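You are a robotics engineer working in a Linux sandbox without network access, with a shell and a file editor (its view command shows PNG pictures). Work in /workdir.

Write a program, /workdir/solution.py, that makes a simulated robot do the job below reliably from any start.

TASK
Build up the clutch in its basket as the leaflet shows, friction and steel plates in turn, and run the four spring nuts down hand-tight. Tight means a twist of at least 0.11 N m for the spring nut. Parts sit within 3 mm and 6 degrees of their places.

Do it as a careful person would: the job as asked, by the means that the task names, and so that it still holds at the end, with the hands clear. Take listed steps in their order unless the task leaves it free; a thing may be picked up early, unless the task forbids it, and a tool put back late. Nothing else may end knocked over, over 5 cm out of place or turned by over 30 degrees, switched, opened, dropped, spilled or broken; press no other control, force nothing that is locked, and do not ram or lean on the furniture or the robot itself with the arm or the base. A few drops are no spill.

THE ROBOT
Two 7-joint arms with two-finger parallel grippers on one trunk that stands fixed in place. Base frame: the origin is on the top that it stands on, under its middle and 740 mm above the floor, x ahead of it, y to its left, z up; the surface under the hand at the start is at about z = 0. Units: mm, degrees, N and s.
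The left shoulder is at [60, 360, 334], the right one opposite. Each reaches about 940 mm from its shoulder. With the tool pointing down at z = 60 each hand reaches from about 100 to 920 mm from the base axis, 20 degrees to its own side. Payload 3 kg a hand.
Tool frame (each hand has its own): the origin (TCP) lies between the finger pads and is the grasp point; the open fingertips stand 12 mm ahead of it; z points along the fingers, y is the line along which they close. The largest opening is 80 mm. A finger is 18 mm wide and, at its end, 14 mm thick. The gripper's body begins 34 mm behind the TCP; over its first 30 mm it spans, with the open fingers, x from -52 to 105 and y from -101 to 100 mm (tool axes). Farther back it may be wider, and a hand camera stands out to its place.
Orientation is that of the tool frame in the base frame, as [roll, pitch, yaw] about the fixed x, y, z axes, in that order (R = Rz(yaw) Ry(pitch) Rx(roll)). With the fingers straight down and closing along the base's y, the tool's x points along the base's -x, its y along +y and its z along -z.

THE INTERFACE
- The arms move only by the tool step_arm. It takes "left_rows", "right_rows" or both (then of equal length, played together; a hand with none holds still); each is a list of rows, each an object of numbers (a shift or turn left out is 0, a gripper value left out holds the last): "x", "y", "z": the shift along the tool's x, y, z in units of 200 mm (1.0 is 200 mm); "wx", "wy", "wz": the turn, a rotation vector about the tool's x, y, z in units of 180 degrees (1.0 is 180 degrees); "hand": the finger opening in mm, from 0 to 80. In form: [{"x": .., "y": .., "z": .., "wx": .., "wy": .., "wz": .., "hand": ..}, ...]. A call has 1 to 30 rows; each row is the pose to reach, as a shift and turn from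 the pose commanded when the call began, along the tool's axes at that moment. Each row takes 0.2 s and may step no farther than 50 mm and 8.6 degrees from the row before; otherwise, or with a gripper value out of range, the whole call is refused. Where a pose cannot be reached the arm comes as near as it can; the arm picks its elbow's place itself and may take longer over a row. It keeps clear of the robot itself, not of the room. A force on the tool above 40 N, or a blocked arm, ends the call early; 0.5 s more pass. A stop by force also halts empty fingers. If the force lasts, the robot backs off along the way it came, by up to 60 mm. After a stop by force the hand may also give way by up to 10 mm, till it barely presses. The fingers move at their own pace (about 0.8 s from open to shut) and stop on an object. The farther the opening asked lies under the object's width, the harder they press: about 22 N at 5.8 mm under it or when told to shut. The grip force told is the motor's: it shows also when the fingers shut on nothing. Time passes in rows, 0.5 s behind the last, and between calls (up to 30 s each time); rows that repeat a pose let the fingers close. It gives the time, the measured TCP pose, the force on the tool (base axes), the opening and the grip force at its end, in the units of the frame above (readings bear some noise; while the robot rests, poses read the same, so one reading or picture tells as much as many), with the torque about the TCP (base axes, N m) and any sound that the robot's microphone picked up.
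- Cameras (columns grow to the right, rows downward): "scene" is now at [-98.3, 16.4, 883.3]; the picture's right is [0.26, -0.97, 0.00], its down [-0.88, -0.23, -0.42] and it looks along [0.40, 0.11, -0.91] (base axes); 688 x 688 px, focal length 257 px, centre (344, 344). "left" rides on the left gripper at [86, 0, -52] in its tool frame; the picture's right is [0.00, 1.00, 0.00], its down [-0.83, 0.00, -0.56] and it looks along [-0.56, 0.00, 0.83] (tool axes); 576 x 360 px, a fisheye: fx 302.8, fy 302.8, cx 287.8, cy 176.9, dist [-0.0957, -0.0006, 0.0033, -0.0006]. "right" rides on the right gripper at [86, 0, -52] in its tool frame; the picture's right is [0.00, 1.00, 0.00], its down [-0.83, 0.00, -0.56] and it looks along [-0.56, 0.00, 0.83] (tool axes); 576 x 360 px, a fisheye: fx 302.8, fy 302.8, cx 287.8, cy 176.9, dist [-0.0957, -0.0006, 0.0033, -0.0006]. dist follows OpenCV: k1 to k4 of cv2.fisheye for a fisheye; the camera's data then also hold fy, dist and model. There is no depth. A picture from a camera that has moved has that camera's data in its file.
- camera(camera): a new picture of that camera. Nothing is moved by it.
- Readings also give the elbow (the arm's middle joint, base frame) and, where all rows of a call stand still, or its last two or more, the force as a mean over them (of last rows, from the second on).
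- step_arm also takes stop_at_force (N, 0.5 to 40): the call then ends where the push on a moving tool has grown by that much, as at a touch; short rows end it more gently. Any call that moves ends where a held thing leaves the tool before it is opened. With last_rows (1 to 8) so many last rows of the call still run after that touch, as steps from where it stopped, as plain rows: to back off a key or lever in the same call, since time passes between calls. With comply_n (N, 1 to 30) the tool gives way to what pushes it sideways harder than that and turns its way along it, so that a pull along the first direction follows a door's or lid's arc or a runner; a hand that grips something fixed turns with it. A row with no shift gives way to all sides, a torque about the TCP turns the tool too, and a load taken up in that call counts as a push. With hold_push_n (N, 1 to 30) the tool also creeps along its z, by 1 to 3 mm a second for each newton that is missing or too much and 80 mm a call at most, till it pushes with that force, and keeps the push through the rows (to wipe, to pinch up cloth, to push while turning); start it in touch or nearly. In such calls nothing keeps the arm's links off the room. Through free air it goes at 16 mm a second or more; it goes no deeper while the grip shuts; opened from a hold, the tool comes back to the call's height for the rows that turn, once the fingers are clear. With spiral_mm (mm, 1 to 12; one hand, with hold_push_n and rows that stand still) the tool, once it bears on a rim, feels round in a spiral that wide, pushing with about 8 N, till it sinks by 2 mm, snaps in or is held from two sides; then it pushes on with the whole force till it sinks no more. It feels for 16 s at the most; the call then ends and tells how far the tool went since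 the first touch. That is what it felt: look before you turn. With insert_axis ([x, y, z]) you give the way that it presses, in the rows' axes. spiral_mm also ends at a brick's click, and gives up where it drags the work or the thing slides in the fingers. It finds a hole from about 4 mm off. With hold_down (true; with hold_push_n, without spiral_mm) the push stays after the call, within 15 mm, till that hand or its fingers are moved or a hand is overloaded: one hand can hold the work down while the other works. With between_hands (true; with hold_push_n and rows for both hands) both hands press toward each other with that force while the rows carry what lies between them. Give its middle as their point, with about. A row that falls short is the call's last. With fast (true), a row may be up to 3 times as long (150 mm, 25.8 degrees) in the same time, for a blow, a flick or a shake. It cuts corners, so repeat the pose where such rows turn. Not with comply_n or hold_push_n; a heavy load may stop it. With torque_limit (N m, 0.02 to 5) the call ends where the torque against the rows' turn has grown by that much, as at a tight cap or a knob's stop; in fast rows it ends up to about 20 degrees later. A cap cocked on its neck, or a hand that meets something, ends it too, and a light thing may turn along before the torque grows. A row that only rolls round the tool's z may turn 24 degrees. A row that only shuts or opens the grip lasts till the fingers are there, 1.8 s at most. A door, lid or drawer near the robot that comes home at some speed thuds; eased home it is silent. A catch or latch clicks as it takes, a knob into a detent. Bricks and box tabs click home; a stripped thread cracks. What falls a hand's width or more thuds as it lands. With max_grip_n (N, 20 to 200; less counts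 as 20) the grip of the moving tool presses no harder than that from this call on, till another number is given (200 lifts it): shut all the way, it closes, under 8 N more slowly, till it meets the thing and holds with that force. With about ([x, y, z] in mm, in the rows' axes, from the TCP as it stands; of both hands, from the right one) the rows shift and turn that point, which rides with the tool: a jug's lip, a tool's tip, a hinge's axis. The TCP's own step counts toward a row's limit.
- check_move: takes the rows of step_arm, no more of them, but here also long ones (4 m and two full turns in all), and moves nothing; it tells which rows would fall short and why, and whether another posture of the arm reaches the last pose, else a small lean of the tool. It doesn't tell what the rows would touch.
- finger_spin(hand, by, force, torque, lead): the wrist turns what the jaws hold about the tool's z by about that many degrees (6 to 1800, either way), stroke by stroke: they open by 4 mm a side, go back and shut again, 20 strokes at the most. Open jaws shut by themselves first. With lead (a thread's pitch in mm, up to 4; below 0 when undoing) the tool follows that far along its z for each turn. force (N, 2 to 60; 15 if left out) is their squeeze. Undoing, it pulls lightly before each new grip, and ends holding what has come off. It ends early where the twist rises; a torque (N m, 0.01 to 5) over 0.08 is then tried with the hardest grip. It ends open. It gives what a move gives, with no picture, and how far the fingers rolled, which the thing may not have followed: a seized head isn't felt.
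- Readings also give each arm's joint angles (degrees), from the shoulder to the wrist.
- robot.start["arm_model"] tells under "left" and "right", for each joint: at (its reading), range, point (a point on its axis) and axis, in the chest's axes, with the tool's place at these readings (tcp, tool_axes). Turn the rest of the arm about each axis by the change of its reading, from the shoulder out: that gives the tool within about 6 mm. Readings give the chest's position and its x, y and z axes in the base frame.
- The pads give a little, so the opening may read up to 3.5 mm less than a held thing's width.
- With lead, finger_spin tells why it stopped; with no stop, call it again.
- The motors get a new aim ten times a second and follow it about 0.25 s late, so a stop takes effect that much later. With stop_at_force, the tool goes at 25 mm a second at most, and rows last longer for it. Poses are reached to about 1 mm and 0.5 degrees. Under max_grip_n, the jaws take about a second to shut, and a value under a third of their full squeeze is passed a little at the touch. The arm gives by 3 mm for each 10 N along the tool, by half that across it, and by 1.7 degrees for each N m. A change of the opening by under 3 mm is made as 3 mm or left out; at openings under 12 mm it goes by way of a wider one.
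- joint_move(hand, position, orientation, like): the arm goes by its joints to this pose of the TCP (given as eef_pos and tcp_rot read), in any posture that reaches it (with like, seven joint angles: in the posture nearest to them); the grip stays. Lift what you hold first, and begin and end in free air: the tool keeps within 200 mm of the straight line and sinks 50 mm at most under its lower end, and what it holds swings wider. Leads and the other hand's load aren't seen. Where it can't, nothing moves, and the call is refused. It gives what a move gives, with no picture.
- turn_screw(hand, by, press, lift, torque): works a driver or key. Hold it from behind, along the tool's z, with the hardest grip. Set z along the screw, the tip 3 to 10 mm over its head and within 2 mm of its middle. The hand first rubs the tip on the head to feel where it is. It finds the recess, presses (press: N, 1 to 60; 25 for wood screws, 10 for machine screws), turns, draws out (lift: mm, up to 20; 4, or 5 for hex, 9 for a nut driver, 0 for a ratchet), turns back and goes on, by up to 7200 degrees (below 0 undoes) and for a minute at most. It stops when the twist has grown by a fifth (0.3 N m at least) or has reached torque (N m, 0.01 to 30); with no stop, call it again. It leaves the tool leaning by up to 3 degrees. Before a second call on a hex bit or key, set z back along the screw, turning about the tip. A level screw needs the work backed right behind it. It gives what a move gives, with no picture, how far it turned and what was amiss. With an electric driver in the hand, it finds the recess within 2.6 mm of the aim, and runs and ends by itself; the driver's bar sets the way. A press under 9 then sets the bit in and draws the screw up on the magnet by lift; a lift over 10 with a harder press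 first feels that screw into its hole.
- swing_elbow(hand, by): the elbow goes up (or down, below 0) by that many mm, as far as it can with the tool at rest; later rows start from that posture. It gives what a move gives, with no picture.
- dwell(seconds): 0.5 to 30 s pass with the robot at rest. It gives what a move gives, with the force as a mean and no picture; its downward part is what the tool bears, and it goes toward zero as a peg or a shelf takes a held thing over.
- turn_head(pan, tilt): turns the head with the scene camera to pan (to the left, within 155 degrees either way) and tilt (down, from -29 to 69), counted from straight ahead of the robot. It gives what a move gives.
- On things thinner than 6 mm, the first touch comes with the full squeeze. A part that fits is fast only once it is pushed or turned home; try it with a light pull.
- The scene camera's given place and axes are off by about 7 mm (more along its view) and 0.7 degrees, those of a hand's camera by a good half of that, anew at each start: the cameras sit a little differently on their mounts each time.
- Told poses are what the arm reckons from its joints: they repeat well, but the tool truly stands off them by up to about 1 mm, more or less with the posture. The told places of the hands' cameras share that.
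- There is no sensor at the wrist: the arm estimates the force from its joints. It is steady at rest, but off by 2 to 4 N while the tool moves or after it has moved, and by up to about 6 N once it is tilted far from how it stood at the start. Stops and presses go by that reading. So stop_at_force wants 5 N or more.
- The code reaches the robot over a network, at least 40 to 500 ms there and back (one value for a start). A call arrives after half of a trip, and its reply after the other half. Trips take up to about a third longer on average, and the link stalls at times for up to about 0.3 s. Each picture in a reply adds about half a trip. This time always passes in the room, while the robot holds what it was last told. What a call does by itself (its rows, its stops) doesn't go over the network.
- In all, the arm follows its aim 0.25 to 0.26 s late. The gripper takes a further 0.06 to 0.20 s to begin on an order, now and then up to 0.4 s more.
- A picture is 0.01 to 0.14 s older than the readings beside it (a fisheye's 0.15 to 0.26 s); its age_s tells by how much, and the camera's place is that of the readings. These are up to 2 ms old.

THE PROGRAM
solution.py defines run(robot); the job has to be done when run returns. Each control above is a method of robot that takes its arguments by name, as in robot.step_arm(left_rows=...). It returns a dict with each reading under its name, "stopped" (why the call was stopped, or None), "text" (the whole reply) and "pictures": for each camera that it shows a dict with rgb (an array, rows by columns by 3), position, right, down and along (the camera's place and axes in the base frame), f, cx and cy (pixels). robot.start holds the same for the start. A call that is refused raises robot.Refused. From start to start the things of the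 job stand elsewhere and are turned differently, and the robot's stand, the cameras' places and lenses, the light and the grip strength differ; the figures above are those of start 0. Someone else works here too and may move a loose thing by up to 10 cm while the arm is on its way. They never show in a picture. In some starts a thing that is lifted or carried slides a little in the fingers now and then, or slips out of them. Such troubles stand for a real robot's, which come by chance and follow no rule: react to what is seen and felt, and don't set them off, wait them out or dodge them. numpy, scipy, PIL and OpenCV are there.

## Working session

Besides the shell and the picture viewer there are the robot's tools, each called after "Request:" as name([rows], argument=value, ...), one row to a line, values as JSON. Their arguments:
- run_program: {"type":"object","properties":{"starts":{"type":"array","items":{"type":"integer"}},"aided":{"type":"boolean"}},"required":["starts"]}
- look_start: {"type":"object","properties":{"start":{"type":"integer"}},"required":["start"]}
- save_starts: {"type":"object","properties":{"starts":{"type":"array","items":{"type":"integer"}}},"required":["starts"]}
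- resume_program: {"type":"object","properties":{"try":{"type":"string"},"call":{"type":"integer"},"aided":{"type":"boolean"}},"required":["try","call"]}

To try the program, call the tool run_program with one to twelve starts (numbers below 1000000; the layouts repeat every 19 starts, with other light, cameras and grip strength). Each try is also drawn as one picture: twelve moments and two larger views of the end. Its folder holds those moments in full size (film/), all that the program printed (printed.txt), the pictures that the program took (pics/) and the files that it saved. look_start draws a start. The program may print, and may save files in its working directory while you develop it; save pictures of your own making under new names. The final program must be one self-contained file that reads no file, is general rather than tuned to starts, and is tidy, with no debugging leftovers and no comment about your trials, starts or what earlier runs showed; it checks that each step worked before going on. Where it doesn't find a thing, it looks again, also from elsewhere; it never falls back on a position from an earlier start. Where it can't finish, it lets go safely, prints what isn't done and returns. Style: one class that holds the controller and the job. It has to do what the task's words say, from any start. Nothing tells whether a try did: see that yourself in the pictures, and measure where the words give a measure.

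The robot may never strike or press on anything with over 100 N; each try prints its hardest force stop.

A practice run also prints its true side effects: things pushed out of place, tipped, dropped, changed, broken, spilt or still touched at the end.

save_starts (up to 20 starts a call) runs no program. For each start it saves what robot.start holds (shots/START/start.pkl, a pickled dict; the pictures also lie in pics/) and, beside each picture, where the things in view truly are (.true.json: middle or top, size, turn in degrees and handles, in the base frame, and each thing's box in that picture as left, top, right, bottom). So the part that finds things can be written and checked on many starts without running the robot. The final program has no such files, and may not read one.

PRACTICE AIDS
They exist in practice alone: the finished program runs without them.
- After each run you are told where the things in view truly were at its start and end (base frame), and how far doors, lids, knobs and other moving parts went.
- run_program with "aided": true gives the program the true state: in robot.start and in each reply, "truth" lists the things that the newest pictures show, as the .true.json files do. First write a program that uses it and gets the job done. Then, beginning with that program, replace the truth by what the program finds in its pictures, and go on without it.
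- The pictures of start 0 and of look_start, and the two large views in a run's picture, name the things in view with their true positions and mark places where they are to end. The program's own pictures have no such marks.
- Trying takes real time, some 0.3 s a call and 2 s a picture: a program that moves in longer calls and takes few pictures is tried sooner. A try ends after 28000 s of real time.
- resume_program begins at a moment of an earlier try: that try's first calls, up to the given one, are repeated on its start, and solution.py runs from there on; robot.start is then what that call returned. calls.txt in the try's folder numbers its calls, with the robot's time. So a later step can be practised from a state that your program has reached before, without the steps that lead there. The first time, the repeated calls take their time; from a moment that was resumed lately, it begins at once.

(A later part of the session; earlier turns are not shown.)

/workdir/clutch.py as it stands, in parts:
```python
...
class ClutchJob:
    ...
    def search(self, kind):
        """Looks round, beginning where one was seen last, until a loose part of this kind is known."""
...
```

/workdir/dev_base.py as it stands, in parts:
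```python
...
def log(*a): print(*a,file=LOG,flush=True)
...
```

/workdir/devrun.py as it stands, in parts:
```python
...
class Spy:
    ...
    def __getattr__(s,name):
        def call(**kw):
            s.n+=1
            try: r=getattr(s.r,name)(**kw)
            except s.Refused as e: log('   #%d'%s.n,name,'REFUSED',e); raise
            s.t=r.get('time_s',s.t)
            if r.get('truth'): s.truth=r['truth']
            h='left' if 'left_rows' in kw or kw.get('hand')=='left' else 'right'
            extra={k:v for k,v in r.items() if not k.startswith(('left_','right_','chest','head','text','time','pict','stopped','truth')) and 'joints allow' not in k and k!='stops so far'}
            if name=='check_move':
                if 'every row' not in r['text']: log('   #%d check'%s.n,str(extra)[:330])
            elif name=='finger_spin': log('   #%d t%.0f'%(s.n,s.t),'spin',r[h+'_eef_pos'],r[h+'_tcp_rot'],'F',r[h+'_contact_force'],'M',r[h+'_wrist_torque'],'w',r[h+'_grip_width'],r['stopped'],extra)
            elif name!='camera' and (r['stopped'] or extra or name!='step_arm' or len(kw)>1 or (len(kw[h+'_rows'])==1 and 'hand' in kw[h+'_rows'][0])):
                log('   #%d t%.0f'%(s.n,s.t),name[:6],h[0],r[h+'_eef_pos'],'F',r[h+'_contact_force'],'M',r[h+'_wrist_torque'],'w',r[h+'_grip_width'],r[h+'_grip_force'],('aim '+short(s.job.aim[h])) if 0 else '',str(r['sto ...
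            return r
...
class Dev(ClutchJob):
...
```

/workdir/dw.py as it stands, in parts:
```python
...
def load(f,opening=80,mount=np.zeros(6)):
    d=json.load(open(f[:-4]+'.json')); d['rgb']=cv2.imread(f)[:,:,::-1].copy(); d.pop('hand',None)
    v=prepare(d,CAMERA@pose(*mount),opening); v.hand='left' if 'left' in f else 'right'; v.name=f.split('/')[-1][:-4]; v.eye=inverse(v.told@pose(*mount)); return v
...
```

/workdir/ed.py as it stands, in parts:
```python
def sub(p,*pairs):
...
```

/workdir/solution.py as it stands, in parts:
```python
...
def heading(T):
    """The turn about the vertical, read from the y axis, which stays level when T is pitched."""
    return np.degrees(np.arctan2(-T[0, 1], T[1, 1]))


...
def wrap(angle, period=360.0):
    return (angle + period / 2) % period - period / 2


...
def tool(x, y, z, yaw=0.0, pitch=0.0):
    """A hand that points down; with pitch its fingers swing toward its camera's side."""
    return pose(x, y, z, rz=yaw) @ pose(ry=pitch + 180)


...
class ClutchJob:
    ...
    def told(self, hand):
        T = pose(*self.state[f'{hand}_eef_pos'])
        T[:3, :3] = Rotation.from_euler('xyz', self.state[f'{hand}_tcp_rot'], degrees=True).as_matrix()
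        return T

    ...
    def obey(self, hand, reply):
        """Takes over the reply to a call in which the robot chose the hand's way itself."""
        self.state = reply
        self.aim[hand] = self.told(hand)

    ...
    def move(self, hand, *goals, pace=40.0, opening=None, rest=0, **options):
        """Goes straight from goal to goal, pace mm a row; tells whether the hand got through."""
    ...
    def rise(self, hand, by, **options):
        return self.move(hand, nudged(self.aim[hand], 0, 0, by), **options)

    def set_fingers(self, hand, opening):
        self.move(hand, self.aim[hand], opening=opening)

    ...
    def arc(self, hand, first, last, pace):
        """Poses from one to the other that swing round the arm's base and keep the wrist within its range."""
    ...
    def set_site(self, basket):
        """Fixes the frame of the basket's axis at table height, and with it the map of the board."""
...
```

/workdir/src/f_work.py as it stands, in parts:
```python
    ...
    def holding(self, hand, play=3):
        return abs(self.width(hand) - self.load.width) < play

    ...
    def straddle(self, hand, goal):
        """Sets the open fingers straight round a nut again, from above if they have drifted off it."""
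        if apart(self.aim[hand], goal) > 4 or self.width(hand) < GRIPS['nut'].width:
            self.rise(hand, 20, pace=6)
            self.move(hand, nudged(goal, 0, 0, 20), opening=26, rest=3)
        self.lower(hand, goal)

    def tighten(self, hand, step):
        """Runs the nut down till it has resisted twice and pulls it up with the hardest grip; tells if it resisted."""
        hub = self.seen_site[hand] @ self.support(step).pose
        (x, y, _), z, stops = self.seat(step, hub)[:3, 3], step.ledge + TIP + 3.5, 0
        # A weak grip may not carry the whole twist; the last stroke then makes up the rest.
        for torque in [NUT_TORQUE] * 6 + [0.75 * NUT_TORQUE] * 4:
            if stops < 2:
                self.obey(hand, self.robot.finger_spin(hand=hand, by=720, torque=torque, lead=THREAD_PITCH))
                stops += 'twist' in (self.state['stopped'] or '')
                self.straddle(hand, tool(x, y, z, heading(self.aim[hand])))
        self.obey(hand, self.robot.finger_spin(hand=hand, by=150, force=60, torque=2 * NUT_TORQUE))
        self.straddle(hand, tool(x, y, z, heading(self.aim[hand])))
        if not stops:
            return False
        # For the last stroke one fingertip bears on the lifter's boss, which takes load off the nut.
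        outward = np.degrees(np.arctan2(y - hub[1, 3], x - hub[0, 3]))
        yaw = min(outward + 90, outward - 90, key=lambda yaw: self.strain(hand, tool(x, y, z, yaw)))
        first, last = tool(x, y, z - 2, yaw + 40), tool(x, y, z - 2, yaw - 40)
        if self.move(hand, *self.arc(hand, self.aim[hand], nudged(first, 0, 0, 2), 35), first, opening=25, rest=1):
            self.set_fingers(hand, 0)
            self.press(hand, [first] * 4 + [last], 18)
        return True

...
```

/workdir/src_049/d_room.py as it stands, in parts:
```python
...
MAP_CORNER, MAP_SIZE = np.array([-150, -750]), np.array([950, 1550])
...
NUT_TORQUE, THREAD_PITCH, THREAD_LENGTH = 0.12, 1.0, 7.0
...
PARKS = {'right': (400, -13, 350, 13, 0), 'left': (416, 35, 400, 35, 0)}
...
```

```bash
cd /workdir; cp sol_049.py solution.py; cut -c1-900 runs/050_start136/log.txt
```

```text
time_s: 1595.1
left_eef_pos: [400.7, 598.6, 400.2]
left_tcp_rot: [180.0, -0.1, -179.8]
left_contact_force: [0.6, 0.7, -0.3]
left_wrist_torque: [0.11, -0.06, 0.15]
left_grip_width: 31.1
left_grip_force: 0.1
left_joint angles: [-35.2, -25.5, 0.2, 134.6, 0.0, 71.1, -34.8]
left_elbow: [10.1, 324.0, 655.0]
right_eef_pos: [264.3, 148.9, 115.3]
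right_tcp_rot: [179.9, -0.1, -138.4]
right_contact_force: [-3.0, -0.2, 1.1]
right_wrist_torque: [-0.15, -0.27, 0.02]
right_grip_width: 25.3
right_grip_force: 0.0
right_joint angles: [73.7, 20.1, -5.4, 127.7, 3.8, 32.4, 23.8]
right_elbow: [120.1, -184.1, 603.0]
right joints allow a turn about the tool's z of: [120.0, -270.0]
chest position: [0.0, -0.1, 334.1]
chest axes: [[1.0, 0.0, 0.0], [0.0, 1.0, 0.0], [0.0, 0.0, 1.0]]
head pan, tilt: [18.8, 65.6]
start t 1595.1 [264.3, 148.9, 115.3] [179.9, -0.1, -138.4] J [73.7, 20.1, -5.4, 127.7, 3.8, 32.4, 23.8] E [120.1, -184.1, 603.0] F [-3.0, -0.2, 1.1] M [-0.15, -0.27, 0.02] w 25.3 None
xyz 264.3 148.9 115.1
   #397 t1655 spin [265.2, 147.8, 117.0] [-179.9, 0.2, 92.3] F [-2.8, -0.7, 0.5] M [-0.02, -0.33, -0.08] w 24.6 None {'the right forearm leant on something, up to 6 N': '', 'fingers rolled': 520.0, 'strokes': 8}
spin t 1655.3 [265.2, 147.8, 117.0] [-179.9, 0.2, 92.3] J [133.0, 46.2, -66.3, 123.3, 57.4, 51.7, 118.7] E [-56.1, -125.0, 529.0] F [-2.8, -0.7, 0.5] M [-0.02, -0.33, -0.08] w 24.6 None

   #398 t1656 step_a r [265.2, 147.8, 117.0] F [-2.7, -0.5, 0.6] M [-0.02, -0.31, -0.07] w 24.6 0.1  stopped in row 2 (right hand): the arm was blocked (arm near the robot's body); the commanded pose is now the measured one 
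   lower right -> 1.90
straddle t 1656.2 [265.2, 147.8, 117.0] [-179.9, 0.2, 92.3] J [133.0, 46.2, -66.3, 123.3, 57.4, 51.7, 118.7] E [-56.1, -125.0, 529.0] F [-2.7, -0.5, 0.6] M [-0.02, -0.31, -0.07] w 24.6 stopped in row 2 (right hand): the arm was blocked (arm near the robot's body); the commanded pose is now the measured one
   #399 t1676 spin [265.0, 147.8, 117.0] [-179.9, 0.2, 92.3] F [-3.0, -0.9, 0.8] M [0.02, -0.3, -0.09] w 14.7 the arm has no room for the strokes {'the right forearm leant on something, up to 6 N': '', 'fingers rolled': 0.0, 'strokes': 3}
spin t 1676.0 [265.0, 147.8, 117.0] [-179.9, 0.2, 92.3] J [133.0, 46.2, -66.3, 123.4, 57.5, 51.6, 118.7] E [-56.1, -125.0, 529.0] F [-3.0, -0.9, 0.8] M [0.02, -0.3, -0.09] w 14.7 the arm has no room for the strokes
time_s: 1676.0
left_eef_pos: [400.8, 598.5, 400.2]
left_tcp_rot: [180.0, -0.1, -179.8]
left_contact_force: [0.0, 0.9, -0.2]
left_wrist_torque: [0.06, -0.13, 0.16]
left_grip_width: 31.1
left_grip_force: 0.0
left_joint angles: [-35.2, -25.5, 0.2, 134.6, 0.0, 71.1, -34.8]
left_elbow: [10.1, 324.0, 655.0]
right_eef_pos: [265.0, 147.8, 117.0]
right_tcp_rot: [-179.9, 0.2, 92.3]
right_contact_force: [-3.0, -0.9, 0.8]
right_wrist_torque: [0.02, -0.3, -0.09]
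right_grip_width: 14.7
right_grip_force: 18.5
right_joint angles: [133.0, 46.2, -66.3, 123.4, 57.5, 51.6, 118.7]
right_elbow: [-56.1, -125.0, 529.0]
the right forearm leant on something, up to 6 N
chest position: [0.0, -0.1, 334.1]
chest axes: [[1.0, 0.0, 0.0], [0.0, 1.0, 0.0], [0.0, 0.0, 1.0]]
head pan, tilt: [18.8, 65.6]
stops so far: 1
fingers rolled: 0.0
strokes: 3
stopped: the arm has no room for the strokes
   #400 t1677 step_a r [265.0, 147.5, 117.1] F [-1.7, -1.5, -4.2] M [0.0, -0.29, -0.02] w 14.3 37.7   {'right hand out of reach, approached as far as the arm can': "row 2 (row 2: the arm would meet the robot's body; short by 7.0 mm and 0.0 degrees)", 'the right forearm leant on something, up to 6 N': ''}
   #401 t1678 step_a r [264.7, 148.0, 119.6] F [-2.6, -1.7, 1.0] M [0.08, -0.27, -0.07] w 26.2 0.1   {'right hand out of reach, approached as far as the arm can': "row 1 (row 1: the arm would meet the robot's body; short by 18.0 mm and 0.0 degrees)"}
   #402 t1680 step_a r [264.7, 148.6, 116.9] F [-2.3, -1.5, 1.7] M [0.08, -0.2, 0.0] w 26.2 0.1  stopped in row 3 (right hand): the arm was blocked (arm near the robot's body); the commanded pose is now the measured one {'the right forearm leant on something, up to 6 N': ''}
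   lower right -> 1.80
straddle t 1679.5 [264.7, 148.6, 116.9] [-179.9, 0.3, 92.4] J [132.9, 46.2, -66.2, 123.2, 57.3, 51.7, 118.7] E [-56.0, -125.0, 529.1] F [-2.3, -1.5, 1.7] M [0.08, -0.2, 0.0] w 26.2 stopped in row 3 (right hand): the arm was blocked (arm near the robot's body); the commanded pose is now the measured one
   #403 t1700 spin [264.6, 148.6, 116.9] [180.0, 0.2, 92.4] F [-2.5, -1.5, 1.6] M [0.07, -0.19, -0.01] w 14.7 the arm has no room for the strokes {'the right forearm leant on something, up to 6 N': '', 'fingers rolled': 0.0, 'strokes': 3}
spin t 1699.6 [264.6, 148.6, 116.9] [180.0, 0.2, 92.4] J [132.9, 46.2, -66.2, 123.2, 57.3, 51.6, 118.8] E [-56.0, -125.0, 529.1] F [-2.5, -1.5, 1.6] M [0.07, -0.19, -0.01] w 14.7 the arm has no room for the strokes
time_s: 1699.6
left_eef_pos: [400.8, 598.5, 400.2]
left_tcp_rot: [180.0, -0.1, -179.8]
left_contact_force: [-0.2, 0.7, 0.0]
left_wrist_torque: [0.08, -0.16, 0.15]
left_grip_width: 31.1
left_grip_force: 0.1
left_joint angles: [-35.2, -25.5, 0.2, 134.6, 0.0, 71.1, -34.8]
left_elbow: [10.1, 324.0, 655.0]
right_eef_pos: [264.6, 148.6, 116.9]
right_tcp_rot: [180.0, 0.2, 92.4]
right_contact_force: [-2.5, -1.5, 1.6]
right_wrist_torque: [0.07, -0.19, -0.01]
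right_grip_width: 14.7
right_grip_force: 18.4
right_joint angles: [132.9, 46.2, -66.2, 123.2, 57.3, 51.6, 118.8]
right_elbow: [-56.0, -125.0, 529.1]
the right forearm leant on something, up to 6 N
chest position: [0.0, -0.1, 334.1]
chest axes: [[1.0, 0.0, 0.0], [0.0, 1.0, 0.0], [0.0, 0.0, 1.0]]
head pan, tilt: [18.8, 65.6]
stops so far: 2
fingers rolled: 0.0
strokes: 3
stopped: the arm has no room for the strokes
   #404 t1701 step_a r [264.7, 148.6, 116.9] F [-1.9, -1.6, 1.6] M [0.08, -0.22, -0.01] w 14.3 37.5   {'right hand out of reach, approached as far as the arm can': "row 1 (row 1: the arm would meet the robot's body; short by 5.0 mm and 0.0 degrees)", 'the right forearm leant on something, up to 9 N': ''}
   #405 t1702 step_a r [264.6, 148.6, 116.8] F [-2.1, -1.4, 1.6] M [0.07, -0.19, -0.02] w 26.2 0.1   {'right hand out of reach, approached as far as the arm can': "row 1 (row 1: the arm would meet the robot's body; short by 18.0 mm and 0.0 degrees)", 'the right forearm leant on something, up to 10 N': ''}
   #406 t1703 step_a r [264.5, 148.7, 116.1] F [-1.8, -1.2, 1.9] M [0.01, -0.15, -0.06] w 26.2 0.0   {'the right forearm leant on something, up to 12 N': ''}
   lower right -> 1.00
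straddle t 1703.0 [264.5, 148.7, 116.1] [-179.9, 0.2, 92.4] J [132.8, 46.2, -66.0, 123.2, 57.5, 51.5, 118.7] E [-55.0, -124.1, 528.1] F [-1.8, -1.2, 1.9] M [0.01, -0.15, -0.06] w 26.2 None
   #408 t1704 step_a r [264.0, 149.1, 121.1] F [-1.9, 0.2, 1.5] M [-0.13, -0.15, 0.01] w 26.2 0.2   {'right hand out of reach, approached as far as the arm can': "row 2 (row 2: the arm would meet the robot's body; short by 4.0 mm and 0.0 degrees)", 'the right forearm leant on something, up to 10 N': ''}
rise t 1704.2 [264.0, 149.1, 121.1] [180.0, 0.2, 92.4] J [133.4, 45.8, -66.7, 123.2, 56.8, 51.9, 119.1] E [-55.9, -127.0, 531.0] F [-1.9, 0.2, 1.5] M [-0.13, -0.15, 0.01] w 26.2 None
time_s: 1704.2
left_eef_pos: [400.8, 598.5, 400.2]
left_tcp_rot: [180.0, -0.1, -179.8]
left_contact_force: [-0.1, 0.8, -0.3]
left_wrist_torque: [0.07, -0.16, 0.14]
left_grip_width: 31.1
left_grip_force: 0.1
left_joint angles: [-35.2, -25.5, 0.2, 134.6, 0.0, 71.1, -34.8]
left_elbow: [10.1, 324.0, 655.0]
right_eef_pos: [264.0, 149.1, 121.1]
right_tcp_rot: [180.0, 0.2, 92.4]
right_contact_force: [-1.9, 0.2, 1.5]
right_wrist_torque: [-0.13, -0.15, 0.01]
right_grip_width: 26.2
right_grip_force: 0.2
right_joint angles: [133.4, 45.8, -66.7, 123.2, 56.8, 51.9, 119.1]
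right_elbow: [-55.9, -127.0, 531.0]
right hand out of reach, approached as far as the arm can: row 2 (row 2: the arm would meet the robot's body; short by 4.0 mm and 0.0 degrees)
right joints allow a turn about the tool's z of: [0.0, -360.0]
the right forearm leant on something, up to 10 N
chest position: [0.0, -0.1, 334.1]
chest axes: [[1.0, 0.0, 0.0], [0.0, 1.0, 0.0], [0.0, 0.0, 1.0]]
head pan, tilt: [18.8, 65.6]
stops so far: 2
```

```bash
cd /workdir; grep -al "leant" runs/*/log.txt; python3 - <<'P'
import re,glob,numpy as np,collections
rows=[]
for f in glob.glob('runs/04[3-8]_*/log.txt'):
    prev=None
    for l in open(f,errors='ignore'):
        m=re.search(r"#(\d+) t(\d+) spin \[([-\d.]+), ([-\d.]+), [-\d.]+\] \[[-\d.]+, [-\d.]+, ([-\d.]+)\].* w [\d.]+ (.*?) \{.*rolled': ([-\d.]+), 'strokes': (\d+)",l)
        if m:
            n,t,x,y,yaw=map(float,m.groups()[:5]); b=np.degrees(np.arctan2(y+360,x-60))
            j7=(23.8+(-138.4-yaw)+(b-68.1)+180)%360-180
            if prev and n-prev[0]<=4: rows.append((round(prev[1]),round(j7),m.group(6)[:9],float(m.group(7)),int(m.group(8)),t-prev[2],f[5:17],n))
            prev=(n,j7,t)
c=collections.defaultdict(list)
for r in rows: c[r[0]//15*15].append(r)
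for k in sorted(c):
    print(k,len(c[k]),'max strokes',max(r[4] for r in c[k]),[r[1:5] for r in c[k][:7]])
P
grep -n "PARKS =\|MIRROR =\|NUT_TORQUE" src/*.py; grep -n "def heading" -A4 src/a_geometry.py; grep -n "def tool" -A5 src/a_geometry.py
```

```text
runs/025_start30/log.txt
runs/050_start136/log.txt
-180 4 max strokes 2 [(-25, 'None', 150.0, 2), (-170, 'the twist', 53.0, 2), (-20, 'None', 150.0, 2), (-30, 'None', 150.0, 2)]
-165 3 max strokes 8 [(-102, 'the twist', 44.0, 2), (-69, 'the twist', 570.0, 8), (-12, 'None', 150.0, 2)]
-150 4 max strokes 5 [(-143, 'the twist', 60.0, 2), (-114, 'None', 150.0, 3), (43, 'None', 720.0, 5), (9, 'None', 150.0, 2)]
-135 2 max strokes 2 [(-122, 'the twist', 2.0, 2), (28, 'None', 150.0, 2)]
-120 2 max strokes 5 [(-37, 'the twist', 437.0, 5), (-106, 'the twist', 2.0, 2)]
-105 3 max strokes 7 [(-88, 'the twist', 2.0, 2), (-140, 'the twist', 294.0, 7), (-80, 'the twist', 2.0, 2)]
-90 24 max strokes 7 [(-7, 'None', 620.0, 7), (-72, 'the twist', 2.0, 2), (-74, 'the twist', 2.0, 2), (-76, 'the twist', 2.0, 2), (74, 'None', 150.0, 2), (-8, 'None', 620.0, 7), (-51, 'the twist', 18.0, 2)]
-75 139 max strokes 10 [(-64, 'None', 720.0, 6), (-64, 'None', 720.0, 6), (-38, 'the twist', 18.0, 2), (-64, 'None', 720.0, 6), (-63, 'None', 720.0, 6), (-56, 'the twist', 53.0, 2), (-69, 'None', 720.0, 6)]
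-60 38 max strokes 9 [(-11, 'the twist', 37.0, 2), (95, 'None', 150.0, 2), (-5, 'the twist', 39.0, 2), (-63, 'the twist', 44.0, 2), (-60, 'the twist', 45.0, 2), (90, 'None', 150.0, 2), (-53, 'the twist', 2.0, 2)]
-45 17 max strokes 8 [(6, 'the twist', 37.0, 2), (-45, 'None', 528.0, 8), (-41, 'the twist', 175.0, 6), (109, 'None', 150.0, 2), (-18, 'the twist', 19.0, 2), (92, 'the twist', 106.0, 3), (-162, 'the twist', 421.0, 8)]
-30 17 max strokes 8 [(29, 'the twist', 44.0, 2), (23, 'None', 644.0, 7), (132, 'None', 150.0, 2), (6, 'None', 150.0, 3), (124, 'None', 150.0, 2), (129, 'None', 150.0, 2), (121, 'None', 150.0, 2)]
-15 19 max strokes 8 [(-8, 'None', 720.0, 5), (-151, 'the twist', 421.0, 5), (2, 'the twist', 2.0, 2), (-55, 'the twist', 132.0, 4), (10, 'the twist', 131.0, 5), (-9, 'None', 720.0, 5), (-144, 'the twist', 411.0, 7)]
0 5 max strokes 5 [(21, 'the twist', 11.0, 2), (38, 'None', 150.0, 3), (-4, 'the twist', 158.0, 5), (41, 'None', 150.0, 3), (37, 'the twist', 20.0, 2)]
15 5 max strokes 11 [(-164, 'the twist', 564.0, 11), (45, 'the twist', 12.0, 2), (54, 'None', 150.0, 3), (-62, 'the twist', 456.0, 7), (-16, 'the twist', 192.0, 4)]
30 7 max strokes 6 [(43, 'None', 720.0, 6), (24, 'the twist', 157.0, 4), (84, 'the twist', 44.0, 2), (68, 'None', 150.0, 3), (96, 'the twist', 44.0, 2), (67, 'None', 150.0, 3), (64, 'None', 150.0, 3)]
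45 2 max strokes 7 [(-32, 'the twist', 146.0, 3), (10, 'None', 720.0, 7)]
75 2 max strokes 4 [(57, 'None', 150.0, 4), (114, 'None', 150.0, 2)]
90 1 max strokes 3 [(62, 'None', 150.0, 3)]
105 124 max strokes 8 [(108, 'None', 720.0, 5), (108, 'None', 720.0, 5), (-44, 'the twist', 385.0, 8), (110, 'None', 720.0, 5), (111, 'None', 720.0, 5), (25, 'None', 441.0, 7), (109, 'None', 720.0, 5)]
150 1 max strokes 7 [(-25, 'None', 720.0, 7)]
src/d_room.py:122:NUT_TORQUE, THREAD_PITCH, THREAD_LENGTH = 0.12, 1.0, 7.0
src/d_room.py:136:PARKS = {'right': (400, -13, 350, 13, 0), 'left': (416, 35, 400, 35, 0)}
src/d_room.py:137:MIRROR = {'right': 1, 'left': -1}
src/f_work.py:438:        for torque in [NUT_TORQUE] * 6 + [0.75 * NUT_TORQUE] * 4:
src/f_work.py:443:        self.obey(hand, self.robot.finger_spin(hand=hand, by=150, force=60, torque=2 * NUT_TORQUE))
44:def heading(T):
45-    """The turn about the vertical, read from the y axis, which stays level when T is pitched."""
46-    return np.degrees(np.arctan2(-T[0, 1], T[1, 1]))
47-
48-
80:def tool(x, y, z, yaw=0.0, pitch=0.0):
81-    """A hand that points down; with pitch its fingers swing toward its camera's side."""
82-    return pose(x, y, z, rz=yaw) @ pose(ry=pitch + 180)
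83-
84-
85-def backed(T, rise):
```

```bash
cd /workdir; PYTHONPATH=/workdir python3 - <<'P'
from ed import sub
sub('src/f_work.py',
'''    def tighten(self, hand, step):
''','''    def spin(self, hand, home, **options):
        """Turns a nut with the wrist and winds the open hand back to its home pose; tells whether the nut resisted.

        Strokes that run into the wrist's limit would swing the elbow round against the trunk.
        """
        self.obey(hand, self.robot.finger_spin(hand=hand, **options))
        resisted = 'twist' in (self.state['stopped'] or '')
        if self.holding(hand):
            self.set_fingers(hand, 26)
        if abs(self.state[f'{hand}_joint angles'][2]) > 25:
            with suppress(self.robot.Refused):
                self.obey(hand, self.robot.swing_elbow(hand=hand, by=100))
        self.straddle(hand, tool(*home[:3, 3], heading(self.aim[hand])))
        if abs(wrap(heading(self.aim[hand]) - heading(home))) > 15:
            self.move(hand, *self.arc(hand, self.aim[hand], home, 35), opening=25, rest=1)
        return resisted

    def tighten(self, hand, step):
''',
'''        # A weak grip may not carry the whole twist; the last stroke then makes up the rest.
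''','''        home = tool(x, y, z, heading(self.aim[hand]))
        # A weak grip may not carry the whole twist; the last stroke then makes up the rest.
''',
'''                self.obey(hand, self.robot.finger_spin(hand=hand, by=720, torque=torque, lead=THREAD_PITCH))
                stops += 'twist' in (self.state['stopped'] or '')
                self.straddle(hand, tool(x, y, z, heading(self.aim[hand])))
        self.obey(hand, self.robot.finger_spin(hand=hand, by=150, force=60, torque=2 * NUT_TORQUE))
        self.straddle(hand, tool(x, y, z, heading(self.aim[hand])))
''','''                stops += self.spin(hand, home, by=720, torque=torque, lead=THREAD_PITCH)
        self.spin(hand, home, by=150, force=60, torque=2 * NUT_TORQUE)
''')
P
sed -i "s/r\[h+'_grip_width'\],r\['stopped'\],extra)/r[h+'_grip_width'],r['stopped'],extra,'J',r[h+'_joint angles'])/" devrun.py
sh mkdev.sh; grep -n "'nut'" src/d_room.py; cat >> solution.py <<'P'

_run=run
def run(robot):
    global LOG
    LOG=open('log.txt','w')
    j=Dev.__new__(Dev); vars(j).update(pickle.load(open('/workdir/runs/048_start122/job_445.pkl','rb'))); j.robot=Spy(robot,396); j.floor=np.zeros(MAP_SIZE,np.float32)
    keep=j.fitted,j.seen_site; j.set_site(j.site); j.fitted,j.seen_site=keep
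    j.state=robot.start
    j.aim={h:j.told(h) for h in PARKS}
    h='right'
    j.load=Record(kind='nut',width=14.7,opening=26,hand=h)
    def show(tag):
        r=j.state
        log(tag,'t',r['time_s'],r['right_eef_pos'],r['right_tcp_rot'],'J',r['right_joint angles'],'E',r['right_elbow'],'F',r['right_contact_force'],'M',r['right_wrist_torque'],'w',r['right_grip_width'],r['stopped'])
    home=tool(264.3,148.9,115.1,134.5)
    show('start')
    log(j.spin(h,home,by=720,torque=NUT_TORQUE,lead=THREAD_PITCH)); show('after bad spin')
    log(j.spin(h,home,by=150,force=60,torque=2*NUT_TORQUE)); show('after hard spin')
    j.rise(h,30,pace=6); show('rise')
P
```

```text
105:             ('spring', 14.5, 3, 17.3, 31, 45), ('lifter', 0.8, 0.5, 70, 80, 45), ('nut', 7.5, 2.5, 16, 29, 45),
118:             *[('nut', 'hub', stud, 94.6, 105, 99.6) for stud in STUDS],
```

Request:
resume_program(try="049_start136", call=396)

```text
start 136: the program ran to its end; ended at 1681 s after 8 calls; force stops 0; side effects: none; picture: runs/051_start136/film.png
truly, at the start (base frame, mm): thrust washer middle [340.0, 5.0, 18.0], turned -90.0 degrees; clutch hub middle [232.0, 284.0, 39.0], turned 159.0 degrees; friction plate middle [460.0, 450.0, 18.0], turned -90.0 degrees; steel plate middle [460.0, -30.0, 17.0], turned -90.0 degrees; friction plate middle [460.0, 290.0, 18.0], turned -90.0 degrees; steel plate middle [460.0, -190.0, 17.0], turned -90.0 degrees; friction plate middle [460.0, 130.0, 18.0], turned -90.0 degrees; pressure plate middle [238.0, 463.0, 17.0], turned -137.0 degrees; lifter plate middle [260.0, -5.0, 14.0], turned -90.0 degrees; clutch spring middle [226.0, -288.0, 21.0], turned 122.0 degrees; clutch spring middle [173.0, -103.0, 12.0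], turned 105.0 degrees; clutch spring middle [90.0, -135.0, 12.0], turned 24.0 degrees; clutch spring middle [215.0, -216.0, 21.0], turned 6.0 degrees; release bearing middle [372.0, -130.0, 14.0], turned 72.0 degrees; push pin middle [327.0, -102.0, 18.0], turned -36.0 degrees; spring nut middle [261.0, -107.0, 17.0], turned 116.0 degrees
truly, at the end (base frame, mm): clutch hub middle [282.0, 130.0, 76.0], turned 178.0 degrees; friction plate middle [282.0, 130.0, 61.0], turned -91.0 degrees; friction plate middle [282.0, 130.0, 56.0], turned -91.0 degrees; friction plate middle [282.0, 130.0, 51.0], turned -91.0 degrees; pressure plate middle [282.0, 130.0, 70.0], turned 179.0 degrees; lifter plate middle [281.0, 131.0, 95.0], turned -2.0 degrees; clutch spring middle [263.0, 112.0, 78.0], turned -165.0 degrees; clutch spring middle [264.0, 149.0, 78.0], turned 133.0 degrees; clutch spring middle [300.0, 112.0, 78.0], turned 98.0 degrees; clutch spring middle [301.0, 147.0, 78.0], turned 64.0 degrees; release bearing middle [372.0, -130.0, 14.0], turned 72.0 degrees; push pin middle [327.0, -102.0, 18.0], turned -36.0 degrees; spring nut middle [301.0, 148.0, 102.0], turned 95.0 degrees; spring nut middle [264.0, 149.0, 102.0], turned 162.0 degrees; spring nut middle [263.0, 112.0, 102.0], turned 137.0 degrees; clutch basket middle [282.0, 130.0, 40.0], turned -90.0 degrees
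```

```bash
cd /workdir; cp sol_049.py solution.py; cut -c1-600 runs/051_start136/log.txt
```

```text
start t 1595.1 [264.3, 148.9, 115.3] [179.9, -0.1, -138.4] J [73.7, 20.1, -5.4, 127.7, 3.8, 32.4, 23.8] E [120.1, -184.1, 603.0] F [-3.0, -0.2, 1.1] M [-0.15, -0.27, 0.02] w 25.3 None
   #397 t1658 spin [265.2, 149.3, 114.5] [-180.0, 0.2, 42.4] F [-3.6, -0.2, -0.6] M [-0.12, -0.4, -0.01] w 25.1 the twist at the wrist rose to the torque asked for {'fingers rolled': 356.0, 'strokes': 8} J [29.1, 25.9, 38.0, 126.3, -27.1, 36.1, -135.7]
   #398 t1659 swing_ r [265.3, 149.2, 114.4] F [-3.8, -2.3, 0.4] M [0.18, -0.41, 0.02] w 25.1 0.1   {'right hand out of reach, approached as far as the arm can': 'row 1'}
   #399 t1659 step_a r [264.1, 149.0, 115.6] F [-3.0, -1.8, 0.7] M [0.14, -0.29, -0.06] w 25.1 0.1   
   lower right -> 0.50
True
after bad spin t 1662.7 [264.1, 149.7, 115.7] [179.7, -0.1, -45.5] J [51.7, 20.9, 16.0, 127.2, -10.4, 33.3, -59.1] E [158.2, -199.0, 601.0] F [-4.1, -1.6, 0.5] M [0.09, -0.43, -0.03] w 25.1 None
   #401 t1673 spin [265.0, 148.9, 116.2] [179.9, 0.1, 164.5] F [-1.9, -2.2, 1.7] M [0.15, -0.26, -0.02] w 24.6 None {'fingers rolled': 150.0, 'strokes': 2} J [64.2, 19.9, 3.8, 127.8, -2.6, 32.3, 85.4]
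   #402 t1674 step_a r [263.8, 148.4, 115.2] F [-1.6, -2.5, 1.1] M [0.2, -0.26, -0.05] w 24.6 0.0   
   lower right -> 0.10
False
after hard spin t 1679.3 [264.2, 148.5, 115.1] [180.0, 0.0, -45.4] J [36.8, 23.3, 30.3, 127.1, -20.8, 34.3, -52.0] E [186.9, -211.9, 596.1] F [-3.1, -1.0, 1.3] M [0.0, -0.34, -0.05] w 24.6 None
rise t 1680.9 [264.4, 148.0, 145.1] [180.0, 0.0, -45.5] J [34.9, 19.3, 32.8, 127.4, -17.2, 37.4, -54.4] E [174.0, -226.0, 608.9] F [-1.7, -0.1, 0.4] M [-0.13, -0.19, -0.1] w 24.6 None
```

```bash
cd /workdir; PYTHONPATH=/workdir python3 - <<'P'
from ed import sub
sub('src/f_work.py',
'''        """Turns a nut with the wrist and winds the open hand back to its home pose; tells whether the nut resisted.

        Strokes that run into the wrist's limit would swing the elbow round against the trunk.
        """
''','''        """Turns a nut with the wrist and readies the open hand for more; tells whether the nut resisted.

        From the middle of its range the wrist is wound back: strokes into its limit can swing the elbow to the trunk.
        """
''',
'''        if self.holding(hand):
            self.set_fingers(hand, 26)
        if abs(self.state[f'{hand}_joint angles'][2]) > 25:
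''','''        elbow, wrist = np.take(self.state[f'{hand}_joint angles'], [2, 6])
        if self.holding(hand):
            self.set_fingers(hand, 26)
        if elbow < -25:
''',
'''        if abs(wrap(heading(self.aim[hand]) - heading(home))) > 15:
''','''        if elbow < -25 or -45 < wrist < 100:
''')
P
sh mk.sh; cp clutch.py solution.py; cp clutch.py sol_052.py; python3 -c "import solution"; awk 'length>120' solution.py; diff sol_049.py solution.py
```

```text
1379a1380,1397
>     def spin(self, hand, home, **options):
>         """Turns a nut with the wrist and readies the open hand for more; tells whether the nut resisted.
> 
>         From the middle of its range the wrist is wound back: strokes into its limit can swing the elbow to the trunk.
>         """
>         self.obey(hand, self.robot.finger_spin(hand=hand, **options))
>         resisted = 'twist' in (self.state['stopped'] or '')
>         elbow, wrist = np.take(self.state[f'{hand}_joint angles'], [2, 6])
>         if self.holding(hand):
>             self.set_fingers(hand, 26)
>         if elbow < -25:
>             with suppress(self.robot.Refused):
>                 self.obey(hand, self.robot.swing_elbow(hand=hand, by=100))
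>         self.straddle(hand, tool(*home[:3, 3], heading(self.aim[hand])))
>         if elbow < -25 or -45 < wrist < 100:
>             self.move(hand, *self.arc(hand, self.aim[hand], home, 35), opening=25, rest=1)
>         return resisted
> 
1383a1402
>         home = tool(x, y, z, heading(self.aim[hand]))
1387,1391c1406,1407
<                 self.obey(hand, self.robot.finger_spin(hand=hand, by=720, torque=torque, lead=THREAD_PITCH))
<                 stops += 'twist' in (self.state['stopped'] or '')
<                 self.straddle(hand, tool(x, y, z, heading(self.aim[hand])))
<         self.obey(hand, self.robot.finger_spin(hand=hand, by=150, force=60, torque=2 * NUT_TORQUE))
<         self.straddle(hand, tool(x, y, z, heading(self.aim[hand])))
---
>                 stops += self.spin(hand, home, by=720, torque=torque, lead=THREAD_PITCH)
>         self.spin(hand, home, by=150, force=60, torque=2 * NUT_TORQUE)
```

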